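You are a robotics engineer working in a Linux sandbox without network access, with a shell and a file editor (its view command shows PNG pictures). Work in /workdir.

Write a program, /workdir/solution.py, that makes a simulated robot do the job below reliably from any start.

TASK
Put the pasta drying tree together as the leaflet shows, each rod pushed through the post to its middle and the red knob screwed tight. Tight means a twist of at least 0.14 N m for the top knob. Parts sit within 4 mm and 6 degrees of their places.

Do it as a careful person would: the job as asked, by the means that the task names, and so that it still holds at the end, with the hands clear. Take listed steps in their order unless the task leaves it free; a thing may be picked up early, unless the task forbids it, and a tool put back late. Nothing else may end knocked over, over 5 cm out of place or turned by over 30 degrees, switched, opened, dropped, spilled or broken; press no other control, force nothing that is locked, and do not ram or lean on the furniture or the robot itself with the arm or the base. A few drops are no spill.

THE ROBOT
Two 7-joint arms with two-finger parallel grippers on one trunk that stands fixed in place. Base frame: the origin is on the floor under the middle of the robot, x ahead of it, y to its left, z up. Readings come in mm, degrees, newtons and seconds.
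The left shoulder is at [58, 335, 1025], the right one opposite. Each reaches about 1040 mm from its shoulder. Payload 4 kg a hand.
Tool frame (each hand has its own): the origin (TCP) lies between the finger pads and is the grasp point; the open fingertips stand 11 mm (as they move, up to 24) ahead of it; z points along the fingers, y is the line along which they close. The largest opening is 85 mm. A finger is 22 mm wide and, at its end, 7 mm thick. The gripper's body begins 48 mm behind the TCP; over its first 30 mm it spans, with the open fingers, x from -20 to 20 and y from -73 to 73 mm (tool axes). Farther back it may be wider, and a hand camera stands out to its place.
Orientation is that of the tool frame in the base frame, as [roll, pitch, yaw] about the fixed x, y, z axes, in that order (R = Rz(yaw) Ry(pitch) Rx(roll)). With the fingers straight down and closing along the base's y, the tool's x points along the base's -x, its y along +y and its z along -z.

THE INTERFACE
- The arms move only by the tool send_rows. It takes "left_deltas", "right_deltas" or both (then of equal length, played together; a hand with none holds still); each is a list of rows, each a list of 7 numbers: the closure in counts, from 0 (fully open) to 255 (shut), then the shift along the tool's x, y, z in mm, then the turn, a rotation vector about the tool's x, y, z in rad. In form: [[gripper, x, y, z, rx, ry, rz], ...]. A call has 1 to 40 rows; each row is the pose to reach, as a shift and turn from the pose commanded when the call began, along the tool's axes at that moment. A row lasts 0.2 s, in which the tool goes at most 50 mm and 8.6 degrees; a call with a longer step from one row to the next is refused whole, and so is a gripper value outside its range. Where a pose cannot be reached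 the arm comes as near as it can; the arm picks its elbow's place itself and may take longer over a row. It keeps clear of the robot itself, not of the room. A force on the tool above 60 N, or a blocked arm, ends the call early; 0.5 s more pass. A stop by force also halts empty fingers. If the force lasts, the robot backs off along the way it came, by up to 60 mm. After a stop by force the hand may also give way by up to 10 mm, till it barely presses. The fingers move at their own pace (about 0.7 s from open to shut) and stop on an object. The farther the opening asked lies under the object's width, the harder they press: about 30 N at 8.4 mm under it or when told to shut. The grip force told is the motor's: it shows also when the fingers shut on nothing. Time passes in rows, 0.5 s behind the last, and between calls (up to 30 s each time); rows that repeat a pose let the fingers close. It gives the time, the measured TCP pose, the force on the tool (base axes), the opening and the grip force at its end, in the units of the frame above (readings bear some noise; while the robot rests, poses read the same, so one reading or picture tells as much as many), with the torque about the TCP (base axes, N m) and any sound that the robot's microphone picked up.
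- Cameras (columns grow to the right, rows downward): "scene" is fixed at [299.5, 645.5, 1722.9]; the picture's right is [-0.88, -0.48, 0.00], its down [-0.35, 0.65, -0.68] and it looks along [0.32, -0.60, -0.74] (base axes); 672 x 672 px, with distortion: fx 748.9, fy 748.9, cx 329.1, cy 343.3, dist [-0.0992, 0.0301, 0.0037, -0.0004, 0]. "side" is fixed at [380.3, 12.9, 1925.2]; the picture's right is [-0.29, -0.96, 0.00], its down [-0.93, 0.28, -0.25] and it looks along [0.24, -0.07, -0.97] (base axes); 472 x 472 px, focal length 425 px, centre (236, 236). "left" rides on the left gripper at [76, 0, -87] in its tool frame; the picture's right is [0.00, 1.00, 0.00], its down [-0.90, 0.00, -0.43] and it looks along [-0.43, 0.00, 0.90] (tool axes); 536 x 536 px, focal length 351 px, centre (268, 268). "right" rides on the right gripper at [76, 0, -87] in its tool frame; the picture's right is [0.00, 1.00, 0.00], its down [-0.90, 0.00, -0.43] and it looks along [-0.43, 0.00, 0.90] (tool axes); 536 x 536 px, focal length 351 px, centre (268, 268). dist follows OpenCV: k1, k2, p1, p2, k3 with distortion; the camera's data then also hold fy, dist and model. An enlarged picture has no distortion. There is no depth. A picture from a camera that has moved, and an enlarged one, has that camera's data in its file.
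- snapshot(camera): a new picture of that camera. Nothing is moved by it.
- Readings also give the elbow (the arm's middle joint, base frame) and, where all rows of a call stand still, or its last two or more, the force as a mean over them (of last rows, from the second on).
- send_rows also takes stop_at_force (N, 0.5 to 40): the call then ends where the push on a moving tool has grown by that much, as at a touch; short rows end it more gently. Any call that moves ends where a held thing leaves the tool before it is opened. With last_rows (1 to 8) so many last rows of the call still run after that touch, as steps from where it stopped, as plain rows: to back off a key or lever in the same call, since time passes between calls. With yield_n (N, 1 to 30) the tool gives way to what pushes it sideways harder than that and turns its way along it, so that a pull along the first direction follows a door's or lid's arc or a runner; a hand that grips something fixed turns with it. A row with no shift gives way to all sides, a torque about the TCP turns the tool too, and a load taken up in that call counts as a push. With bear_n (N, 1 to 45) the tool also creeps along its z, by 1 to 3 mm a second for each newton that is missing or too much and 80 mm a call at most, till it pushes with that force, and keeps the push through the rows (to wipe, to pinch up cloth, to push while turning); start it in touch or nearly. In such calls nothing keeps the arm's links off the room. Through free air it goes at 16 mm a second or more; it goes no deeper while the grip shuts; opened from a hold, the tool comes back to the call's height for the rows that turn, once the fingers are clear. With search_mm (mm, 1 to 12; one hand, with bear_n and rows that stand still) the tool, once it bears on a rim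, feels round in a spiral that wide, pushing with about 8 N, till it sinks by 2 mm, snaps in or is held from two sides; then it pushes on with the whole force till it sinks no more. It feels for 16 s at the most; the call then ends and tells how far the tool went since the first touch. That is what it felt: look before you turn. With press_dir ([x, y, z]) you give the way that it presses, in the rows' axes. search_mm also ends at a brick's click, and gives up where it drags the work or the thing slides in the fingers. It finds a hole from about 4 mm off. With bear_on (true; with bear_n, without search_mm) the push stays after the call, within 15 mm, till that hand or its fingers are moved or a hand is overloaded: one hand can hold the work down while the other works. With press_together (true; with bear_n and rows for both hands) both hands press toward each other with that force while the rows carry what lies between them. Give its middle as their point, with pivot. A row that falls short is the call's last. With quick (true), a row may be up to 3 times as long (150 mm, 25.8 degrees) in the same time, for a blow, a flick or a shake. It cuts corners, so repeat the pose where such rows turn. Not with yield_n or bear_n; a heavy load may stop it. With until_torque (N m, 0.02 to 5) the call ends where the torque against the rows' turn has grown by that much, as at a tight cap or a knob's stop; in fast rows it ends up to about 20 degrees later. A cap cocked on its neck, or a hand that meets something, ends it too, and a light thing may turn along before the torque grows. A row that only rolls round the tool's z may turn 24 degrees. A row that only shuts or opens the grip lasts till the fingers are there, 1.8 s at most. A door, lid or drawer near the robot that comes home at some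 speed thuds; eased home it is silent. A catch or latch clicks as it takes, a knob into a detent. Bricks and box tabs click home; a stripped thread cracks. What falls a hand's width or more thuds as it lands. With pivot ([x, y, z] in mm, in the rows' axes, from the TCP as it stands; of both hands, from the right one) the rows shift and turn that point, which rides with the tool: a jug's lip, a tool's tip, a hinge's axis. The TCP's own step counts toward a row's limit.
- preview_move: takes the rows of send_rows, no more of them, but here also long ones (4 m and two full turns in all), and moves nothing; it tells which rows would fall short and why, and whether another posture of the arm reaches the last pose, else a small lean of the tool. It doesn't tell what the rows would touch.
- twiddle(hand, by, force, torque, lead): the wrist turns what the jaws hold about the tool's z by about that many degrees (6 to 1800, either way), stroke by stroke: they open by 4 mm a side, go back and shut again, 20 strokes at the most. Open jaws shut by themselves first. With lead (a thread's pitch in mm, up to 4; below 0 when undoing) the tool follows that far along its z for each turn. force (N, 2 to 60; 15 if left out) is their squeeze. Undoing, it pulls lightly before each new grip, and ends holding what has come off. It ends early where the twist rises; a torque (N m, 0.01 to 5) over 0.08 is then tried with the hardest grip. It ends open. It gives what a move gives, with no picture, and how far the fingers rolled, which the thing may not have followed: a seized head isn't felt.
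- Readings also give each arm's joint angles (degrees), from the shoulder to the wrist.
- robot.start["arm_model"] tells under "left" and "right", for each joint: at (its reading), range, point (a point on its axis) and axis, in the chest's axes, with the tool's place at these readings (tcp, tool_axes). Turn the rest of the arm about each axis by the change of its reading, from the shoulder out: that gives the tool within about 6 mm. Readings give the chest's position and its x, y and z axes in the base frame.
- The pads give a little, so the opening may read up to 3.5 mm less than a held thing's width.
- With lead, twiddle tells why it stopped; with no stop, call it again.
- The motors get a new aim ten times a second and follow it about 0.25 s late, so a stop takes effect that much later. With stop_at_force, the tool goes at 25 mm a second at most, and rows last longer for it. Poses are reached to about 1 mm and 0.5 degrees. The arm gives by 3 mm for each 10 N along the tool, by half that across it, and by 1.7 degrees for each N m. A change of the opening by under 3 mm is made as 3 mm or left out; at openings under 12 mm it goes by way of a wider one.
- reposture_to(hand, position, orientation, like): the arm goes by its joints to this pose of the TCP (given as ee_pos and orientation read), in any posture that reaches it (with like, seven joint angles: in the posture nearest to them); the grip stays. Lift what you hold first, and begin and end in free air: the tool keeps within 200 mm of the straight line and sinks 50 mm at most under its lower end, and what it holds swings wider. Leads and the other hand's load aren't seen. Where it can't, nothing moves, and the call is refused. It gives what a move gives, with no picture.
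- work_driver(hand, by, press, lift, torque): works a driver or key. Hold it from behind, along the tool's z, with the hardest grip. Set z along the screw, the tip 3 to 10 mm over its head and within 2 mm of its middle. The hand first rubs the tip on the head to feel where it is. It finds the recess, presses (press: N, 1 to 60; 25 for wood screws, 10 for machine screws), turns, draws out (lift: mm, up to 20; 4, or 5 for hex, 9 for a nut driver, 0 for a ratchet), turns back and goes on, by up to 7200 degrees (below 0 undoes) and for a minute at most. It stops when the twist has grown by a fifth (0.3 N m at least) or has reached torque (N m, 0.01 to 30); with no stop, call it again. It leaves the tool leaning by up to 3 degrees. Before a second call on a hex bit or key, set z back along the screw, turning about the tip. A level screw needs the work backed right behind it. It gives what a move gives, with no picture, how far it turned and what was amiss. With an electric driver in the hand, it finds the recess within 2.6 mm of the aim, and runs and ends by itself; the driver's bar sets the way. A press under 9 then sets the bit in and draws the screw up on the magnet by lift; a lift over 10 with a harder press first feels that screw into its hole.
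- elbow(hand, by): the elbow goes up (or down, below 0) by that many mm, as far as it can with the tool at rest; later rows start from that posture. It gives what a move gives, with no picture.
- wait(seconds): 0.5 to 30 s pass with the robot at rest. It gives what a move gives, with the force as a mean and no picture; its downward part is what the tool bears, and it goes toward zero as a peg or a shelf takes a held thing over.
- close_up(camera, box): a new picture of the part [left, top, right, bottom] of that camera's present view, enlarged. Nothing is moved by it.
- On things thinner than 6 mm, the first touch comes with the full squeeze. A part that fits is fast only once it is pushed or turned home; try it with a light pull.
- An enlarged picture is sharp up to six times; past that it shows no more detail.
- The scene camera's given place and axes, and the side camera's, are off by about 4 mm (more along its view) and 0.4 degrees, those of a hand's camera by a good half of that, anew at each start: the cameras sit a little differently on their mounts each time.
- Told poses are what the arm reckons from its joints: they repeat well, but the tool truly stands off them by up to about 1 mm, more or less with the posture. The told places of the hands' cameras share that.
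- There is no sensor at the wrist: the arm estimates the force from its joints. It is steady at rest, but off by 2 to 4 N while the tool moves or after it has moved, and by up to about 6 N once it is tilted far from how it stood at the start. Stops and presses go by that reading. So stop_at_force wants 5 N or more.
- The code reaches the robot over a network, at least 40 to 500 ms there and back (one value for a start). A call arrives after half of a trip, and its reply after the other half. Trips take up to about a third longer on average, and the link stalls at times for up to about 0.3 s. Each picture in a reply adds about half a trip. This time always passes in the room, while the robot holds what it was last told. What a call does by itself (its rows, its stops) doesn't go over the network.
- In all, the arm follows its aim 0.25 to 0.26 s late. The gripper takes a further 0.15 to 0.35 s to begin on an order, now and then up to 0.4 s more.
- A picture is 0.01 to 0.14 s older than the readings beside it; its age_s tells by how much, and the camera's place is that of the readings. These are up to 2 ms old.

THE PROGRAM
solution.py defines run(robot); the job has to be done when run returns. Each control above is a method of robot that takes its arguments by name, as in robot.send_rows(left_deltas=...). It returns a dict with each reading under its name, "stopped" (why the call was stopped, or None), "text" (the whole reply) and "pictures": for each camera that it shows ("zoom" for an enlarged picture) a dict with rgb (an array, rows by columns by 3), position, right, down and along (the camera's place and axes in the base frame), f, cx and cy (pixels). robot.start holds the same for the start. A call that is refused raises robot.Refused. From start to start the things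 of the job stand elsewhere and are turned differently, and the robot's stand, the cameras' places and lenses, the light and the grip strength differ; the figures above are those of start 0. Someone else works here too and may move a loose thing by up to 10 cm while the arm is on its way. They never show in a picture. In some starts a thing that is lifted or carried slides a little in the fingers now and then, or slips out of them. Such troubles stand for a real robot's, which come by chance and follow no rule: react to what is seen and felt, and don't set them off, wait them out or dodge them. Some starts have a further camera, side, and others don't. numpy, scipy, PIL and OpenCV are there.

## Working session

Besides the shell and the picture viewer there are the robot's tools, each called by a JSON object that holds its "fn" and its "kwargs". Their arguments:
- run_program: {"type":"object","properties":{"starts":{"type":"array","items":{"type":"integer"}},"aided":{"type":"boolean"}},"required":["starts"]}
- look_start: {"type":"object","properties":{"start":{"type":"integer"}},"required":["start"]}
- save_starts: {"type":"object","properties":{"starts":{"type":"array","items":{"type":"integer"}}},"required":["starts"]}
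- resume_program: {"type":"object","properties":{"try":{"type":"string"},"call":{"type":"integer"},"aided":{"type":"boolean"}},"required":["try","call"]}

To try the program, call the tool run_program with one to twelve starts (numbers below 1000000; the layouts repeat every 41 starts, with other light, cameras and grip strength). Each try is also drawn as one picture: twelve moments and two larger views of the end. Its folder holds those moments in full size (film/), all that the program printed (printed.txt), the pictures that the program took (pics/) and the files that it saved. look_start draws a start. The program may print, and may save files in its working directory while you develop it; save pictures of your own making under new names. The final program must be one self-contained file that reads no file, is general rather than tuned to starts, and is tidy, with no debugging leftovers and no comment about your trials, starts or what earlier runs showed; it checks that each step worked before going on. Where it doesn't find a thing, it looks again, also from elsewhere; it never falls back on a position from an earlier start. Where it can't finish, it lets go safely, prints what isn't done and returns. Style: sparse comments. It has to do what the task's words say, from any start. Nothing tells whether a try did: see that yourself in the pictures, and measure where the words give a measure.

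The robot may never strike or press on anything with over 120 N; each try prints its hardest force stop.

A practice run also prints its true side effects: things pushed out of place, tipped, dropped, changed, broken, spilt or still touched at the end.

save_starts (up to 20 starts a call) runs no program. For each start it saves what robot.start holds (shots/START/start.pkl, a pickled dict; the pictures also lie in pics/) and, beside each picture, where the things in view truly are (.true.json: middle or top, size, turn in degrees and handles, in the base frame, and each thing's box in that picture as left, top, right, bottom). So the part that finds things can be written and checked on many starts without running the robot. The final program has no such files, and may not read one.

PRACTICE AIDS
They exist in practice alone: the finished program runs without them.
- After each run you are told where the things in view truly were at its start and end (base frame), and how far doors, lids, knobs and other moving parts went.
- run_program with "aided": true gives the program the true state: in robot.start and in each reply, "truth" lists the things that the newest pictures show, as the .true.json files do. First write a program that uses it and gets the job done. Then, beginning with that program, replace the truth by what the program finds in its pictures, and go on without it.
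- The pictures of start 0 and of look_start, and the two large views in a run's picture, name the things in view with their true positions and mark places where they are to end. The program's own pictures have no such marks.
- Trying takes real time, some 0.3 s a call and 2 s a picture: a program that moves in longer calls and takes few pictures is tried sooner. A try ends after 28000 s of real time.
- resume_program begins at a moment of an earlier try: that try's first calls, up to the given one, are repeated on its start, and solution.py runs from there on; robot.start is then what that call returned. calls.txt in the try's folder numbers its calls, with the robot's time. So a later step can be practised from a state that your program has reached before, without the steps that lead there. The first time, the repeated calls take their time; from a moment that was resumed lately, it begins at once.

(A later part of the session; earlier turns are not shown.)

```bash
cd /workdir && cat src/g_job.py
```

```text
# ---------------------------------------------------------------- the job

ENTRY = ROD_HALF + POST_HALF
CENTRED = (2.2, 2.5, 2.8, 2.8)
DIP = 0.016
TIGHT = 0.15


class Job(Scene):
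    def __init__(self, robot):
        super().__init__(robot)
        self.standing = False
        self.offsets, self.finished = [], 0

    def hole(self, i):
        return self.post.pose @ frame(HOLES[i] * UP, hole_axis(i))

    def bore(self, i, rod, way):
        """Where a rod ends that goes this way through a hole. It dips a little, so that the post's play can't jam it."""
        hole = self.hole(i)
        axis = hole[:3, 2] * np.sign(hole[:3, 2] @ rod.axis)
        return frame(hole[:3, 3] + .3 * UP, axis - DIP * np.sign(axis @ way) * UP, rod.pose[:3, 0])

    def seat(self):
        return shifted(self.foot.pose, -SOCKET_DEPTH * UP)

    def top(self):
        return apply(self.post.pose if self.standing else self.seat(), POST_LENGTH * UP)

    def straighten(self):
        """Takes the post to stand upright in the foot, with its rods in it."""
        self.post.pose = self.seat()
        for i, rod in enumerate(self.fitted):
            rod.pose = along(self.hole(i), self.offsets[i])

    def follow_post(self):
        self.foot.pose = squared_up(pose(np.r_[self.post.pose[:2, 3], self.foot.middle[2]], self.post.pose[:3, :3]),
                                    self.post.pose)

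    def knob_is_on(self):
        return bool(self.standing and self.knob and tilt(self.knob.pose) < 15
                    and np.linalg.norm(self.knob.pose[:3, 3] - self.top() - 4 * UP) < 9)

    def nearer_arm(self, place):
        return min(self.arms, key=lambda arm: np.linalg.norm(place - arm.shoulder))

    # Looking round

    def pictures(self, sights):
        views = []
        for arm, place, course, elevation, distance in sights:
            try:
                self.watch(arm, np.array([place]), course, elevation, distance, self.parts() + self.boards)
                views.append(self.look(arm, things=[self.post] + self.fitted if self.standing else []))
            except NoWay:
                continue
        return views

    def lookouts(self):
        """Rounds of views: over each board, then round the foot, then far out."""
        centre = self.foot.middle if self.foot else np.array([700, 0, TABLE + FOOT_HEIGHT])
        places = [centre + 260 * arm.side * Y for arm in self.arms]
        if len(self.boards) == 2:
            places = sorted((.85 * board.middle + .15 * centre + 20 * UP for board in self.boards), key=lambda p: -p[1])
        yield [(arm, place, course * arm.side, elevation, 490) for arm, place in zip(self.arms, places)
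               for course, elevation in ((0, 72), (-50, 57))]
        yield [(arm, centre + 60 * arm.side * Y, course * arm.side, elevation, 440) for arm in self.arms
               for course, elevation in ((-70, 50), (-20, 60))]
        yield [(arm, place + 280 * arm.side * Y + 40 * X, course * arm.side, 58, 520)
               for arm, place in zip(self.arms, places) for course in (35, -5)]

    def prepare(self):
        """Finds the foot and the boards, and sets both cameras right by the foot."""
        views = []
        for sights in self.lookouts():
            views += self.pictures(sights)
            self.foot = find_foot(views)
            if self.foot:
                break
        else:
            raise Trouble("the foot isn't to be seen")
        self.boards = find_boards(views, self.foot)
        behind = max([self.foot.middle[0] + 200] + [board.corners()[:, 0].max() + 20 for board in self.boards])
        leaflet = block(pose(self.foot.middle * Y), (behind, -330, 0), (behind + 300, 330, TABLE + 290))
        self.unseen = self.unseen[:1] + [leaflet]
        for arm in self.arms:
            views = []
            for course, elevation, distance, roll in ((-65, 48, 320, 0), (-25, 68, 320, -80), (-15, 55, 270, 0)):
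                self.watch(arm, self.foot.corners()[1::2], course * arm.side, elevation, distance, [self.foot],
                           roll=roll * arm.side)
                views.append(self.look(arm, self.foot.corners(), []))
            calibrate(views, self.foot)
        self.survey()
        self.unseen = [leaflet]

    def survey(self, rounds=1):
        """Finds anew where everything is, from more and more sides while something is missing."""
        views = []
        for n, sights in enumerate(self.lookouts(), 1):
            views += self.pictures(sights)
            if n >= rounds and len(views) > 1 and self.identify(views):
                return

    def identify(self, views):
        if not shown_twice(refit(views, self.foot, 6, 3), .55):
            foot = find_foot(views)
            if not foot:
                return False
            self.foot.pose = squared_up(foot.pose, self.foot.pose)
        boards = find_boards(views, self.foot)
        self.boards = boards if len(boards) >= len(self.boards) else self.boards
        if self.standing:
            self.straighten()
            if self.finished < 8:
                self.notice_rod()
        elif not self.notice_post(views):
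            self.post = find_post(views)
        wanted = 8 - len(self.fitted)
        heights = [TABLE + 29] + [TABLE + 100] * (len(views) > 4 and self.standing)
        self.loose = find_rods(views, self.fitted, heights)[:wanted] if wanted else []
        for part in self.loose + [self.post] * bool(self.post and not self.standing):
            part.settle()
        self.locate_knob(views)
        return self.post and self.knob and len(self.loose) == wanted

    def notice_post(self, views):
        """Whether the post stands in the foot, and which way round."""
        fits = []
        for quarter in (0, 90):
            post = Post(nudged(self.seat(), (0, 0, 0, 0, 0, quarter)))
            for view in views:
                view.screens = [(thing, box) for thing, box in view.screens if thing is not self.post]
            sweep(views, post, post.pose, (0, 4, 1), (1, 4, 1), (2, 6, 1))
            shares = polish(views, (post, post.pose, (1.5, 1.5, 2, .5, .5, 1)), slack=1)[0]
            if np.sort(shares)[-min(len(views), 2)] > .55 and abs(post.pose[2, 3] - self.seat()[2, 3]) < 3.5:
                fits.append((shares.sum(), post))
        if fits:
            self.post, self.standing = max(fits, key=lambda fit: fit[0])[1], True
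            self.follow_post()
            self.straighten()
        return self.standing

    def notice_rod(self):
        """Looks from the side whether a rod was left in the next hole."""
        i = self.finished
        if len(self.fitted) == i:
            self.fitted.append(Rod(self.hole(i)))
            self.offsets.append(0.0)
        try:
            self.review_rods([i], int(ENTRY))
        except Missing:
            del self.fitted[i], self.offsets[i]

    def locate_knob(self, views):
        spots = [place for place in red_spots(views)
                 if place[2] < TABLE + 75 or np.linalg.norm((place - self.foot.middle)[:2]) < 150]
        if self.knob_is_on() or self.knob and any(np.linalg.norm(place - self.knob.middle) < 9 for place in spots):
            return
        self.knob, tried = None, []
        for place in spots:
            if len(tried) < 3 and not self.knob and all(np.linalg.norm(place - old) > 25 for old in tried):
                tried.append(place)
                self.knob = self.examine_knob(place)
        if not self.knob and self.finished == 8:
            arm = self.nearer_arm(self.top())
            self.watch(arm, self.around_top(), -70 * arm.side, 14, 300, [self.post] + self.fitted)
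            with suppress(Missing):
                self.knob_gap(arm)

    def examine_knob(self, place):
        points = Knob(pose(place - Knob.centre * UP)).corners()
        near, views = self.nearer_arm(place), []
        for arm, swing in ((near, 45), (near, -45), (near, 0), (self.other(near), 0)):
            try:
                self.watch(arm, points, bearing(place - arm.shoulder) + swing, 38, 270, self.boards)
            except NoWay:
                continue
            views.append(self.look(arm, points))
            knob = orient_knob(views, place) if len(views) > 2 else None
            if knob:
                knob.settle()
                return knob
        return None

    # Handling

    def plan_for(self, kind, spots, leads, extra=(), side=0):
        """A plan for a part of this kind, best from one side. One that can't be taken as it lies is laid out anew."""
        for _ in range(4):
            parts = [part for part in [self.post, self.knob] + self.loose if isinstance(part, kind)]
            if not parts:
                raise Trouble(f'no {kind.name} is to be seen')
            handy = [part for part in parts if side * (part.middle - self.foot.middle)[1] > 0]
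            plan = handy and self.choose(handy, spots, leads, extra) or self.choose(parts, spots, leads, extra)
            if plan:
                return plan
            if not any(self.lay_out(part, spots, leads, extra) for part in parts):
                break
        raise Trouble(f"the {kind.name} can't be taken the right way")

    def rests(self, part):
        """Frames in which a part can rest in a free place on a board."""
        things = [box for board in self.boards for box in board.blocks()[1:]]
        things += [box for thing in self.parts() if thing is not part for box in thing.blocks()]
        knob = isinstance(part, Knob)
        places = []
        for board, x, y in itertools.product(self.boards, (-110, -50, 0, 110) if knob else (0,), (-95, -80, 0, 80)):
            place, way = apply(board.pose, (x, y, 0)), board.pose[:3, 0] * np.sign(board.pose[0, 0])
            room = clearance([frame(place + part.width / 2 * UP - part.centre * way, way)],
                             skin(part.blocks(pose())), things)[0]
            if room > 12:
                places.append((min(room, 40) + min(np.linalg.norm(place - self.foot.middle), 200) - place[0] / 3,
                               place, way))
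        places = sorted(places, key=lambda place: -place[0])[:2]
        if knob:
            yield from (pose(place) for _, place, _ in places)
        for (_, place, way), swing in itertools.product(places, (180, 150, -150, 120, -120, 0, 30, -30) if knob else (0,)):
            axis = turn(UP, swing) @ way
            yield frame(place + part.width / 2 * UP - part.centre * axis, axis)

    def lay_out(self, part, spots, leads, extra):
        """Moves a part to where it can be taken the right way."""
        options = []
        for rest in self.rests(part):
            sequel = self.choose([type(part)(rest)], spots, leads, extra)
            plan = sequel and self.choose([part], [rest], [40 * UP])
            if plan:
                options.append(plan._replace(cost=plan.cost + sequel.cost))
            if plan and plan.cost < -30:
                break
        if not options:
            return False
        plan = min(options, key=lambda option: option.cost)
        self.bring(plan)
        self.set_down(plan.arm, plan.place)
        self.knob = None if part is self.knob else self.knob
        self.survey()
        return True

    def attend(self, plan, points, elevation, distance, skip):
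        """Has the other hand's camera watch from the side."""
        helper, across = self.other(plan.arm), plan.place[:3, 1]
        course = bearing(across * np.sign(across @ (points.mean(0) - helper.shoulder)))
        self.watch(helper, points, course, elevation, distance, skip, placed(plan.place, plan.arm.hand()))

    def gauge(self, arm, base, points):
        """Measures the held part and what it goes into together, through both cameras."""
        part = arm.held
        if base is self.post:
            self.straighten()
        views = [self.look(self.other(arm), points), self.look(arm, points)]
        shares = fit_held(views, base, part, arm.pose)
        if shares.min() < .55:
            raise Trouble(f"the {(base, part)[shares.argmin()].name} isn't where it should be")
        arm.grip = inv(arm.pose) @ part.pose
        if base is self.post:
            self.follow_post()

    def dither(self, misses):
        """A small sideways shift, so that a repeated miss isn't repeated exactly."""
        return heading(self.rng.uniform(0, 360)) * 1.2 * (misses > 1)

    def unmoved(self, arm, points):
        """Whether the post and the rod in the hand still show where they are taken to be."""
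        view = self.look(self.other(arm), points)
        return all(polish([view], (part, pose(part.middle), (1, 1, 1, .5, .5, .5)))[0, 0] > .55
                   for part in (self.post, arm.held))

    def inspect(self, arm, points):
        """A picture of the standing tree, with the post fitted to it."""
        self.straighten()
        view = self.look(arm, points)
        facing = frame(self.post.pose[:3, 3], UP, view.eye - self.post.middle)
        if track([view], self.post, facing, (1.5, 1.5, .5, .3, .3, 1), (1, 12, .7))[0] < .4:
            raise Trouble("the post isn't where it should be")
        self.follow_post()
        return view

    # The steps

    def ready_knob(self):
        """Sees to it that the knob can still be taken, right way up, once the rods stand over it."""
        half = ROD_HALF / np.sqrt(2) + 15
        diagonal = nudged(self.seat(), (0, 0, 0, 0, 0, 45))
        crown = block(diagonal, (-half, -half, HOLES[0] - 20), (half, half, HOLES[-1] + 10))
        if not self.knob_is_on():
            self.plan_for(Knob, [pose(self.top() + 7 * UP)], [35 * UP], [crown])

    def stand_post(self):
        if self.standing:
            return
        plan = self.plan_for(Post, [self.seat()], [(SOCKET_DEPTH + 35) * UP])
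        arm, post = plan.arm, plan.part
        self.bring(plan)
        points = np.vstack([self.foot.corners()[1::2], apply(post.pose, [0 * UP, 90 * UP])])
        self.attend(plan, points, 32, 320, [self.foot, post])
        for attempt in range(5):
            self.gauge(arm, self.foot, points)
            seat = shifted(squared_up(self.seat(), post.pose), self.dither(attempt - 1))
            above = arm.carrying(shifted(seat, (SOCKET_DEPTH + 4) * UP))
            arm.go(above, step=10)
            if attempt:
                arm.feel(arm.carrying(shifted(seat, -3 * UP)), 8, 2)
                if post.pose[2, 3] < seat[2, 3] + 3:
                    break
                arm.go(above, step=10)
        else:
            raise Trouble("the post doesn't go into the foot")
        self.release(arm)
        if not self.notice_post([self.look(self.other(arm), post.corners(), [self.foot])]):
            raise Trouble("the post doesn't stand in the foot")

    def thread_rod(self, i):
        self.straighten()
        ways = Rod(self.hole(i)).frames()
        side = np.sign(wrap(bearing(self.foot.middle) - bearing(ways[0][:3, 2]), 180))
        plan = self.plan_for(Rod, ways, [-(ENTRY + 30) * way[:3, 2] for way in ways], side=side)
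        arm, rod = plan.arm, plan.part
        self.bring(plan)
        heights = np.clip(HOLES[i] + np.array([-50, 50]), 30, POST_LENGTH)
        near_hole = apply(self.post.pose, list(itertools.product(*[(-POST_HALF, POST_HALF)] * 2, heights)))
        route = [apply(T, [-ROD_HALF * UP, ROD_HALF * UP]) for T in (rod.pose, rod.pose, plan.place @ plan.grip)]
        self.attend(plan, np.vstack([near_hole[::3], *route]), 22, 380, [self.post, rod])
        for attempt in range(8):
            self.gauge(arm, self.post, np.vstack([near_hole, apply(rod.pose, [-175 * UP, 175 * UP])]))
            bore = self.bore(i, rod, rod.axis) @ pose(self.dither(attempt))
            lead, mouth, inside = (arm.carrying(along(bore, depth - ENTRY)) for depth in (-30, -5, 14))
            if (np.array(apart(arm.goal, lead)) > (7, 3)).any():
                arm.go(lead, step=10)
                continue
            if not (arm.feel(mouth, 7, 5) or arm.feel(inside, 6, 2)) and self.unmoved(
                    arm, np.vstack([near_hole, rod.corners()])):
                break
            arm.go(lead, step=10)
        else:
            raise Trouble(f"rod {i + 1} doesn't go into the post")
        self.loose.remove(rod)
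        self.fitted.append(rod)
        self.offsets.append(0.0)
        arm.source = None
        pads = apply(inv(arm.grip), 12 * UP)[2]
        arm.feel(shifted(inside, (ENTRY - 14 - max(pads + 36, 0)) * bore[:3, 2]), 7, 5)
        self.offsets[i] = self.offset(i)
        self.release(arm)
        self.measure_rods(self.other(arm), [i])

    def offset(self, i):
        hole = self.hole(i)
        return (self.fitted[i].middle - hole[:3, 3]) @ hole[:3, 2]

    def span(self, indices):
        return np.vstack([apply(self.hole(i), (self.offsets[i] + np.array([[-165], [165]])) * UP) for i in indices])

    def measure_rods(self, arm, indices, reach=30):
        view = self.inspect(arm, self.span(indices))
        for i in indices:
            rod, hole = self.fitted[i], self.hole(i)
            rod.pose = along(hole, self.offsets[i])
            if fit_threaded(view, rod, hole, reach) + ridge(view, rod) < .9:
                raise Missing(f"rod {i + 1} isn't to be seen in the post")
            self.offsets[i] = self.offset(i)

    def review_rods(self, indices, reach=30):
        """Measures parallel rods from the side."""
        across = np.cross(self.hole(indices[0])[:3, 2], UP)
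        course = bearing(across * np.sign(across[0]))
        arm = self.arms[int(course > 0)]
        self.watch(arm, self.span(indices), course, 20, 370, [self.post] + self.fitted)
        self.measure_rods(arm, indices, reach)

    def shift_rod(self, i):
        """Slides a fitted rod toward its middle."""
        self.straighten()
        rod, plans = self.fitted[i], []
        shift = self.hole(i)[:3, 3] - rod.middle
        for way, hold, arm in itertools.product(rod.frames(), Rod.pushes, self.arms):
            plans += [Plan(cost, arm, rod, hold, grip, tool, shifted(tool, shift), shift) for cost, grip, tool, _
                      in self.usable(arm, hold, Rod, [way], self.obstacles(rod), [shift], range(-90, 91, 15))]
        if not plans:
            raise Trouble(f"rod {i + 1} can't be reached")
        plan = min(plans, key=lambda plan: plan.cost - plan.hold.height / 10)
        arm = plan.arm
        arm.opening = rod.opening
        self.travel(arm, along(plan.pick, -STANDOFF), plan.pick, plan.place)
        self.close_on(arm, rod, plan.pick)
        arm.source = None
        bore = self.bore(i, rod, shift)
        arm.go(arm.carrying(along(bore, -shift @ bore[:3, 2])))
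        arm.feel(arm.carrying(bore), 7, 3)
        self.offsets[i] = self.offset(i)
        self.release(arm)

    def fit_rod(self, i):
        if len(self.fitted) == i:
            self.thread_rod(i)
        for _ in range(6):
            if abs(self.offsets[i]) < CENTRED[-1]:
                self.finished = i + 1
                return
            self.shift_rod(i)
            self.review_rods([i])
        raise Trouble(f"rod {i + 1} can't be brought to its middle")

    def check_rods(self):
        for allowed in CENTRED:
            for first in (0, 1):
                self.review_rods(range(first, 8, 2))
            astray = np.flatnonzero(np.abs(self.offsets) > allowed)
            if not len(astray):
                return
            for i in astray:
                self.shift_rod(i)
        raise Trouble("the rods don't all stay at their middles")

    def around_top(self):
        return self.top() + list(itertools.product((-22, 22), (-22, 22), (-35, 70)))

    def place_knob(self):
        self.straighten()
        self.post.riders = self.fitted[-2:]
        plan = self.plan_for(Knob, [pose(self.top() + 7 * UP)], [35 * UP])
        arm, knob = plan.arm, plan.part
        self.bring(plan)
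        self.attend(plan, self.around_top(), 14, 270, [self.post, knob] + self.fitted)
        for attempt in range(5):
            self.gauge(arm, self.post, self.around_top())
            seat = frame(self.top() + self.dither(attempt - 1), self.post.axis, knob.pose[:3, 0])
            above = arm.carrying(along(seat, STUD + 4))
            arm.go(above, step=10)
            if attempt:
                arm.feel(arm.carrying(along(seat, 5)), 5, 1)
                if knob.pose[2, 3] < seat[2, 3] + STUD - 2.5:
                    break
                arm.go(above, step=10)
        else:
            raise Trouble("the knob doesn't go onto the stud")
        self.release(arm)
        self.knob_gap(self.other(arm))

    def knob_gap(self, arm):
        """How far the knob stands over the post."""
        view = self.inspect(arm, self.around_top())
        self.knob.pose = frame(self.top() + 4 * UP, self.post.axis)
        sweep([view], self.knob, self.knob.pose, (2, 10, .5))
        if polish([view], (self.knob, self.knob.pose, (.4, .4, 3, 2, 2, 0)))[0, 0] < .5 or not self.knob_is_on():
            self.knob = None
            raise Missing("the knob isn't on the stud")
        return (self.knob.pose[:3, 3] - self.top()) @ self.post.axis

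    def widest_stroke(self):
        """The arm that can turn the knob farthest in one go, and the courses between which it can."""
        hand, blocks, strokes = skin(hand_blocks(Knob.opening)), self.obstacles(self.knob), []
        courses = np.arange(120, -121, -10)
        for arm, hold in itertools.product(self.arms, Knob.holds[:2]):
            tools = [pose(self.top()) @ gripping(hold, course) for course in courses]
            comfort = np.array([arm.comfort(T) for T in tools]) * (clearance(tools, hand, blocks) > 3)
            for a, b in itertools.combinations(range(len(courses)), 2):
                if b - a < 11 and comfort[a:b + 1].min() > 5:
                    ease = min(comfort[a:b + 1].min(), 25) - abs(courses[[a, b]].mean() + 25 * arm.side) / 5
                    strokes.append((courses[a] - courses[b] + ease + hold.pitch, arm, hold, courses[a], courses[b]))
        if not strokes:
            raise Trouble("the knob can't be turned")
        return max(strokes, key=lambda stroke: stroke[0])[1:]

    def foot_turned(self, arm):
        """Whether the foot has gone round with the knob."""
        before = self.foot.pose
        view = self.look(arm, self.foot.corners())
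        seen = track([view], self.foot, before, (1, 1, .3, 0, 0, 1), (5, 14, .5), slack=1)[0] > .6
        if not seen or twist_between(before, self.foot.pose)[5] > -3:
            self.foot.pose = before
            return False
        self.straighten()
        return True

    def screw_knob(self):
        """Runs the knob down in strokes, then turns on in short steps till the twist stays up."""
        arm, hold, first, last = self.widest_stroke()
        helper, courses = self.other(arm), np.linspace(first, last, 10)

        def tool(course):
            return pose(self.top() + gap * UP) @ gripping(hold, course)

        def turn_to(course, step, **options):
            now = first + wrap(bearing(arm.goal[:3, 2]) - first)
            stops = [tool(c) for c in np.linspace(now, course, int(abs(course - now) / step) + 2)[1:]]
            return arm.play(between(arm.goal, stops, 20, 8.4), **options)

        def twists():
            for course in courses[1:]:
                if turn_to(course, 4):
                    raise Trouble('the hand was stopped while it turned the knob')
                yield arm.read('ft_torque')[2]
        gap = 4
        swept = [box for course in courses[::3] for box in placed(tool(course), hand_blocks(Knob.opening))]
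        self.watch(helper, self.around_top(), last - 50 if arm.side < 0 else first + 50, 14, 300,
                   [self.post, self.knob] + self.fitted, swept)
        gap = self.knob_gap(helper)
        arm.opening = Knob.opening
        self.travel(arm, along(tool(first), -STANDOFF), *map(tool, courses))
        arm.go(along(tool(first), -35))
        arm.exit = along(arm.goal, 35 - STANDOFF)
        if arm.feel(tool(first), 8):
            raise Trouble('the hand met something on its way to the knob')
        idle, advance, efforts = np.mean(list(twists())), THREAD * (first - last) / 360, []
        for n in range(int(2 * gap / advance) + 8):
            turn_to(first, 8)
            arm.exit = along(arm.goal, -STANDOFF)
            arm.jaws(0)
            if not arm.grips(self.knob):
                raise Trouble("the knob isn't between the fingers")
            stopped = False
            if gap < .8:
                felt = list(itertools.takewhile(lambda _: not self.foot_turned(helper), twists()))
                efforts.append(np.mean(felt) - idle if len(felt) == len(courses) - 1 else np.inf)
            else:
                stopped = turn_to(last, 7, until_torque=.45)
            arm.jaws(Knob.opening - 4)
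            arm.exit = along(arm.goal, -STANDOFF)
            gap = self.knob_gap(helper) if stopped or n % 4 == 0 or gap < 1.5 else gap - advance
            # The twist readings are rough: the weaker they are, the more strokes have to bear them out.
            if sum(efforts[-4:]) > 4 * TIGHT:
                return self.leave(arm)
        raise Trouble("the knob doesn't come tight")

    def fit_knob(self):
        if not self.knob_is_on():
            self.place_knob()
        self.screw_knob()

    def clear_hands(self):
        for arm in self.arms:
            self.travel(arm, arm.rest)

    def let_go(self):
        """Puts down what a hand still holds and takes the hands out of the work."""
        for arm in self.arms:
            part = arm.held
            if part and not arm.grips(part):
                arm.held = None
                self.knob = None if part is self.knob else self.knob
                self.loose = [rod for rod in self.loose if rod is not part]
            if arm.held and arm.source is not None:
                self.leave(arm)
                self.travel(arm, shifted(arm.source @ inv(arm.grip), 40 * UP))
                self.set_down(arm, arm.source @ inv(arm.grip))
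            elif arm.held:
                self.release(arm)
            elif arm.opening == 0:
                arm.jaws((part or Knob).opening)
            self.leave(arm)


def run(robot):
    job = Job(robot)
    steps = [('find the parts', job.prepare), ('get the knob ready', job.ready_knob), ('stand the post', job.stand_post)]
    steps += [(f'fit rod {i + 1}', partial(job.fit_rod, i)) for i in range(8)]
    steps += [('screw the knob on', job.fit_knob), ('check the rods', job.check_rods), ('clear the hands', job.clear_hands)]
    for n, (name, step) in enumerate(steps):
        for attempt in range(7):
            try:
                if attempt:
                    job.let_go()
                if attempt and n:
                    job.survey(1 + attempt // 3)
                step()
                break
            except (Trouble, robot.Refused) as trouble:
                print(f'{name}: {trouble}')
        else:
            try:
                job.let_go()
                job.clear_hands()
            except (Trouble, robot.Refused) as trouble:
                print(trouble)
            print('Not done:', ', '.join(name for name, _ in steps[n:]))
            return
    print('The tree is put together.')
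```

```bash
cd /workdir && cat dev/t_moved.py dev/t_fake.py dev/t_lay.py dev/ed.py dev/build.sh dev/sum.sh; nproc; free -g
```

```text
import sys
src=open('t_fake.py').read().split('for n in map(int')[0]
exec(src)
class J3(J):
    def bring(s, plan): s.note.append('lay'); plan.part.pose = plan.place @ plan.grip
    def set_down(s, *a): pass
    def survey(s, *a): s.knob = s.W[4]
what = sys.argv[1]; bad = 0; N = 0; tally = collections.Counter()
for k in range(int(sys.argv[2]), int(sys.argv[3])):
    rng = np.random.default_rng(k); n = k % 20
    r = Fake(n); job = J3(r); W = job.W = list(world(n, rng)); job.note = []; t0 = time.process_time()
    job.foot, job.boards, job.loose, job.post, job.knob = W[0], W[1], list(W[2]), W[3], W[4]; job.unseen = []
    part = {'post': W[3], 'knob': W[4], 'rod': W[2][rng.integers(8)]}[what]; T0 = part.pose
    things = [b for t in job.parts() if t is not part for b in t.blocks()] + [b for t in W[1] for b in t.blocks()[1:]]
    for _ in range(3000):
        part.pose = T0
        part.pose = shifted(turned(T0, UP, rng.uniform(-20, 20), part.middle), heading(rng.uniform(0, 360)) * rng.uniform(25, 100))
        over = any((np.abs(apply(inv(b.pose), part.middle)[:2]) < np.array(BOARD_HALF) - 3).all() for b in W[1])
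        part.pose = shifted(part.pose, (740 + 10 * over + .01 - part.corners()[:, 2].min()) * UP)
        if part.middle[0] > 570 and clearance([part.pose], skin(part.blocks(pose()), 4), things + [b.blocks()[0] for b in W[1]] * (not over))[0] > 1: break
    else: continue
    N += 1
    try:
        if what == 'post': p = job.plan_for(Post, [job.seat()], [(SOCKET_DEPTH + 35) * UP])
        elif what == 'knob': job.ready_knob(); p = None
        else:
            job.standing = True; job.straighten(); job.loose = [part]; i = int(rng.integers(8)); job.fitted = [Rod(job.hole(j)) for j in range(i)]
            ways = Rod(job.hole(i)).frames(); p = job.plan_for(Rod, ways, [-(ENTRY + 30) * way[:3, 2] for way in ways])
        tally[(len(job.note), p and tuple(p.hold), p and getattr(p, 'opening', 0))] += 1
    except Trouble as e:
        bad += 1; print(k, n, (part.middle - W[0].middle).round(), 'moved', (part.pose - T0)[:3, 3].round(), 'gap', clearance([part.pose], skin(part.blocks(pose()), 4), things).round(), job.note, e, f'cpu {time.process_time() - t0:.0f}', flush=True)
print('bad', bad, 'of', N); print(tally.most_common())
"""Motion planning alone, with a kinematic stand-in for the robot and the true places."""
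from off import *
import pickle, collections
class Fake:
    class Refused(Exception): pass
    def __init__(s, n):
        s.start = pickle.load(open(f'/workdir/shots/{n}/start.pkl', 'rb')); s.r = dict(s.start); s.t = 0; s.n = collections.Counter()
        s.arms = {k: Arm(s, k, s.r) for k in ('left', 'right')}; s.q = {k: a.joints for k, a in s.arms.items()}; s.T = {k: a.pose for k, a in s.arms.items()}
        s.worst = 99
    def out(s, k, text=''):
        T = s.T[k]; s.r.update({f'{k}_ee_pos': T[:3, 3], f'{k}_orientation': Rotation.from_matrix(T[:3, :3]).as_euler('xyz', degrees=True), f'{k}_joint angles': s.q[k],
            f'{k}_elbow': s.arms[k].links(s.q[k][None])[0][0, :3, 3], 'text': text, 'stopped': None}); return dict(s.r)
    def follow(s, kw, strict=False):
        k = 'left' if 'left_deltas' in kw else 'right'; q, T0, a = s.q[k], s.T[k], s.arms[k]; last = T0
        for row in kw[k + '_deltas']:
            T = nudged(T0, np.r_[row[1:4], np.degrees(row[4:])])
            for P in between(last, [T], 25, 3):
                J, c = a.postures(P); i = (np.linalg.norm(J - q, axis=1) + 2 * np.maximum(10 - c, 0)).argmin()
                if c[i] < -25 or strict and np.abs(J[i] - q).max() > 60: return k, q, last, True
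                q = J[i]
            last = T
        return k, q, last, False
    def preview_move(s, **kw):
        s.n['preview'] += 1; return dict(text='fall short' if s.follow(kw, True)[3] else '')
    def send_rows(s, **kw):
        k, s.q[k], s.T[k], short = s.follow(kw); s.n['rows'] += 1; rows = kw[k + '_deltas']; s.t += .7 + .2 * len(rows); s.n['short'] += short
        if short: import traceback; print('   short', k, [f.name + ':' + str(f.lineno) for f in traceback.extract_stack()[1:-2]], s.q[k].round(), s.T[k][:3, 3].round(), s.T[k][:3, 2].round(2))
        s.r[k + '_finger_gap'] = s.width if rows[-1][0] == 255 else (255 - rows[-1][0]) / 3
        return s.out(k, 'out of reach' * short)
    def reposture_to(s, hand, position, orientation, like):
        s.n['bend'] += 1; s.t += .8 + np.abs(s.q[hand] - like).max() / 20; s.q[hand] = np.array(like)
        s.T[hand] = pose(position, Rotation.from_euler('xyz', orientation, degrees=True).as_matrix()); return s.out(hand)
def world(n, rng):
    ts = json.load(open(f'/workdir/shots/{n}/pics/000_scene.true.json'))['things']; g = lambda k: [t for t in ts if k in t['name']]
    f = g('foot')[0]; foot = Foot(pose((*f['centre'][:2], 770), turn(UP, f['yaw'] if rng is None else rng.uniform(0, 90))))
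    boards = []
    for t in g('board'):
        T = pose((*t['centre'][:2], 750), turn(UP, t['yaw'] + 90)); boards.append(Board(frame(T[:3, 3], UP, np.sign(T[:3, 1] @ (T[:3, 3] - foot.middle)) * T[:3, 0])))
    if len(boards) < 2:
        far = [t for t in g('drying rod') if np.linalg.norm(np.array(t['centre']) - boards[0].middle) > 250]
        T = pose((*np.mean([t['centre'] for t in far], 0)[:2], 750), turn(UP, far[0]['yaw'] + 90)); T = frame(T[:3, 3], UP, np.sign(T[:3, 1] @ (T[:3, 3] - foot.middle)) * T[:3, 0])
        boards.append(Board(nudged(T, (0, -37.5, 0, 0, 0, 0))))
    rods = [Rod(frame(t['centre'], heading(t['yaw'] + 90))) for t in g('drying rod')]
    t = g('drilled')[0]; post = Post(along(frame(t['centre'], heading(t['yaw'] + 90)), -131))
    t = g('knob')[0]; knob = Knob(along(frame(t['centre'], turn(UP, t['yaw']) @ turn(X, t['tilt']) @ UP), -20))
    return foot, boards, rods, post, knob
class J(Job):
    def look(s, *a, **k): return None
    def identify(s, views):
        s.post, s.knob = s.post or s.W[3], s.knob or s.W[4]; s.loose = [r for r in s.W[2] if r not in s.fitted]
        if not hasattr(s, 'kseen'):
            s.kseen = 1; place = s.knob.middle; near = s.nearer_arm(place)
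            for sw in (45, -45, 0): s.watch(near, s.knob.corners(), bearing(place - near.shoulder) + sw, 38, 270, s.boards + [s.knob])
        return True
    def gauge(s, *a): pass
    def unmoved(s, *a): return True
    def notice_post(s, v): s.standing = True; s.follow_post(); s.straighten(); return True
    def measure_rods(s, arm, idx, reach=0):
        for i in idx: s.offsets[i] = 3.0 if i in s.jog else 0.0; s.jog.discard(i)
    def knob_gap(s, arm): s.knob.pose = frame(s.top() + 2 * UP, UP); s.kg = getattr(s, 'kg', 1.6) / 2; return s.kg
    def foot_turned(s, arm): return True
    def close_on(s, arm, part, *a): s.robot.width = part.width; return Job.close_on(s, arm, part, *a)
    def screw_knob(s): s.robot.width = 36; Job.screw_knob(s)
    def check_rods(s): s.jog = {0, 1, 6, 7}; Job.check_rods(s)
    def move(s, arm, *a, **k):
        t = time.process_time(); r = Job.move(s, arm, *a, **k); s.robot.n['nomove'] += not bool(r); s.robot.worst = min(s.robot.worst, (175 - np.abs(arm.joints[[0, 2, 4, 6]])).min())
        return r
import off
off.refit = lambda *a: [1]
off.calibrate = lambda *a: None
for n in map(int, sys.argv[2:]):
    rng = np.random.default_rng([n, int(sys.argv[1])]) if int(sys.argv[1]) else None
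    r = Fake(n); job = J(r); job.W = world(n, rng); job.jog = set(); t0 = time.process_time()
    off.find_foot = lambda v: job.W[0]; off.find_boards = lambda v, f: job.W[1]
    steps = [job.prepare, job.ready_knob, job.stand_post] + [partial(job.fit_rod, i) for i in range(8)] + [job.fit_knob, job.check_rods, job.clear_hands]
    notes = []
    for k, step in enumerate(steps):
        for attempt in range(3):
            try:
                if attempt: job.let_go(); job.survey()
                step(); break
            except Trouble as e: notes.append(f'{k}: {e}')
        else: notes.append('FAILED'); break
    print(n, job.foot.middle[:2], round(bearing(job.foot.pose[:3, 0]) % 90), f't {r.t:.0f} cpu {time.process_time() - t0:.0f}', dict(r.n), notes, flush=True)
import sys
src=open('t_fake.py').read().split('for n in map(int')[0]
exec(src)
class J2(J):
    def bring(s, plan):
        s.note.append(f'{plan.arm.name[0]} {plan.hold.pitch} cost {plan.cost:.0f} pick {bearing(plan.pick[:3,2]):.0f}/{np.degrees(-np.arcsin(.9999*plan.pick[2,2])):.0f} tilt {tilt(plan.place @ plan.grip):.0f}'); J.bring(s, plan)
for k in range(int(sys.argv[1]), int(sys.argv[2])):
    rng = np.random.default_rng(k); n = k % 20
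    r = Fake(n); job = J2(r); W = list(world(n, rng)); job.note = []; job.jog = set(); t0 = time.process_time()
    while True:
        place = W[0].middle * [1, 1, 0] + [rng.uniform(-130, 110), rng.uniform(-210, -110), rng.choice([758, 768.1])]
        axis = heading(rng.uniform(0, 360)) if k % 4 else -UP
        knob = Knob(along(frame(place, axis), -22))
        if place[0] > 570 and clearance([knob.pose], skin(knob.blocks(pose())), [b for t in [W[0]] + W[1] for b in t.blocks()])[0] > (8 if place[2] < 760 else -.1) and (place[2] < 760 or clearance([knob.pose], np.array([[0,0,22.]]), [b.blocks()[0] for b in W[1]])[0] < 19): break
    W[4] = knob; job.W = W
    off.find_foot = lambda v: job.W[0]; off.find_boards = lambda v, f: job.W[1]
    job.prepare(); t1 = r.t
    for attempt in range(3):
        try:
            if attempt: job.let_go(); job.survey()
            job.ready_knob(); break
        except Trouble as e: job.note.append(str(e))
    print(k, (place - W[0].middle)[:2].round(), round(bearing(axis)) if k % 4 else 'down', f't {r.t - t1:.0f} cpu {time.process_time() - t0:.0f}', job.note, flush=True)
def sub(path, old, new):
    s = open(path).read()
    assert s.count(old) == 1, (path, old[:60], s.count(old))
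    open(path, 'w').write(s.replace(old, new))
def cut(path, start, end, new):
    s = open(path).read()
    assert s.count(start) == 1, (path, start, s.count(start))
    a = s.index(start); b = s.index(end, a) if end else len(s)
    open(path, 'w').write(s[:a] + new + s[b:])
A, B, C, D, E, F, G = ('/workdir/src/%s.py' % n for n in 'a_geo b_parts c_arm d_vis e_find f_scene g_job'.split())
DBG = '/workdir/dev/debug.py'
#!/bin/bash
cd /workdir
python3 - "$@" <<'P'
import glob,sys
s='\n\n'.join(open(f).read() for f in sorted(glob.glob('src/[a-z]_*.py')))
for extra in sys.argv[1:]: s+=open(f'dev/{extra}.py').read()
compile(s,'solution.py','exec'); open('solution.py','w').write(s); print(len(s.split('\n')),'lines')
P
#!/bin/bash
for d in "$@"; do echo == $d gauges $(awk '/^gauge/{n++} /^(thread_rod|stand_post|place_knob)/{printf "%d ", n; n=0}' $d/log.txt) shifts $(grep ^shift_rod $d/log.txt | awk '{printf "%s ", $NF}') refused $(grep -c REFUSED $d/log.txt) footturn $(grep -c 'foot_turned.*True' $d/log.txt) blind $(grep -c 'foot_turned.*\[\[[0-5]\?[0-9]\]\]' $d/log.txt)
grep -E '^!!|^lay_out' $d/log.txt | cut -c1-150
awk '/^idle/{a+=$2; b+=$3; k++} /^foot_turned/{for(i=1;i<=NF;i++) {if($i=="Mz") s+=$(i+1); if($i=="lag") l+=$(i+1); if($i=="N") N=$(i+1)}; n++} /^knob_gap/{ if(n) {match($0,/\]\] [-0-9.e]+/); g=substr($0,RSTART+3,5); match($0,/1016.0\], [-0-9.]+/); y=substr($0,RSTART+9,RLENGTH-9); printf "%.2f/%.2f g%s y%s | ", s/n-a/(k+1e-9), (l/n-b/(k+1e-9))/1.7, g, y}; s=0;n=0;l=0} END{print "N", N, k}' $d/log.txt
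done
2
               total        used        free      shared  buff/cache   available
Mem:               3           0           3           0           0           3
Swap:              0           0           0
```

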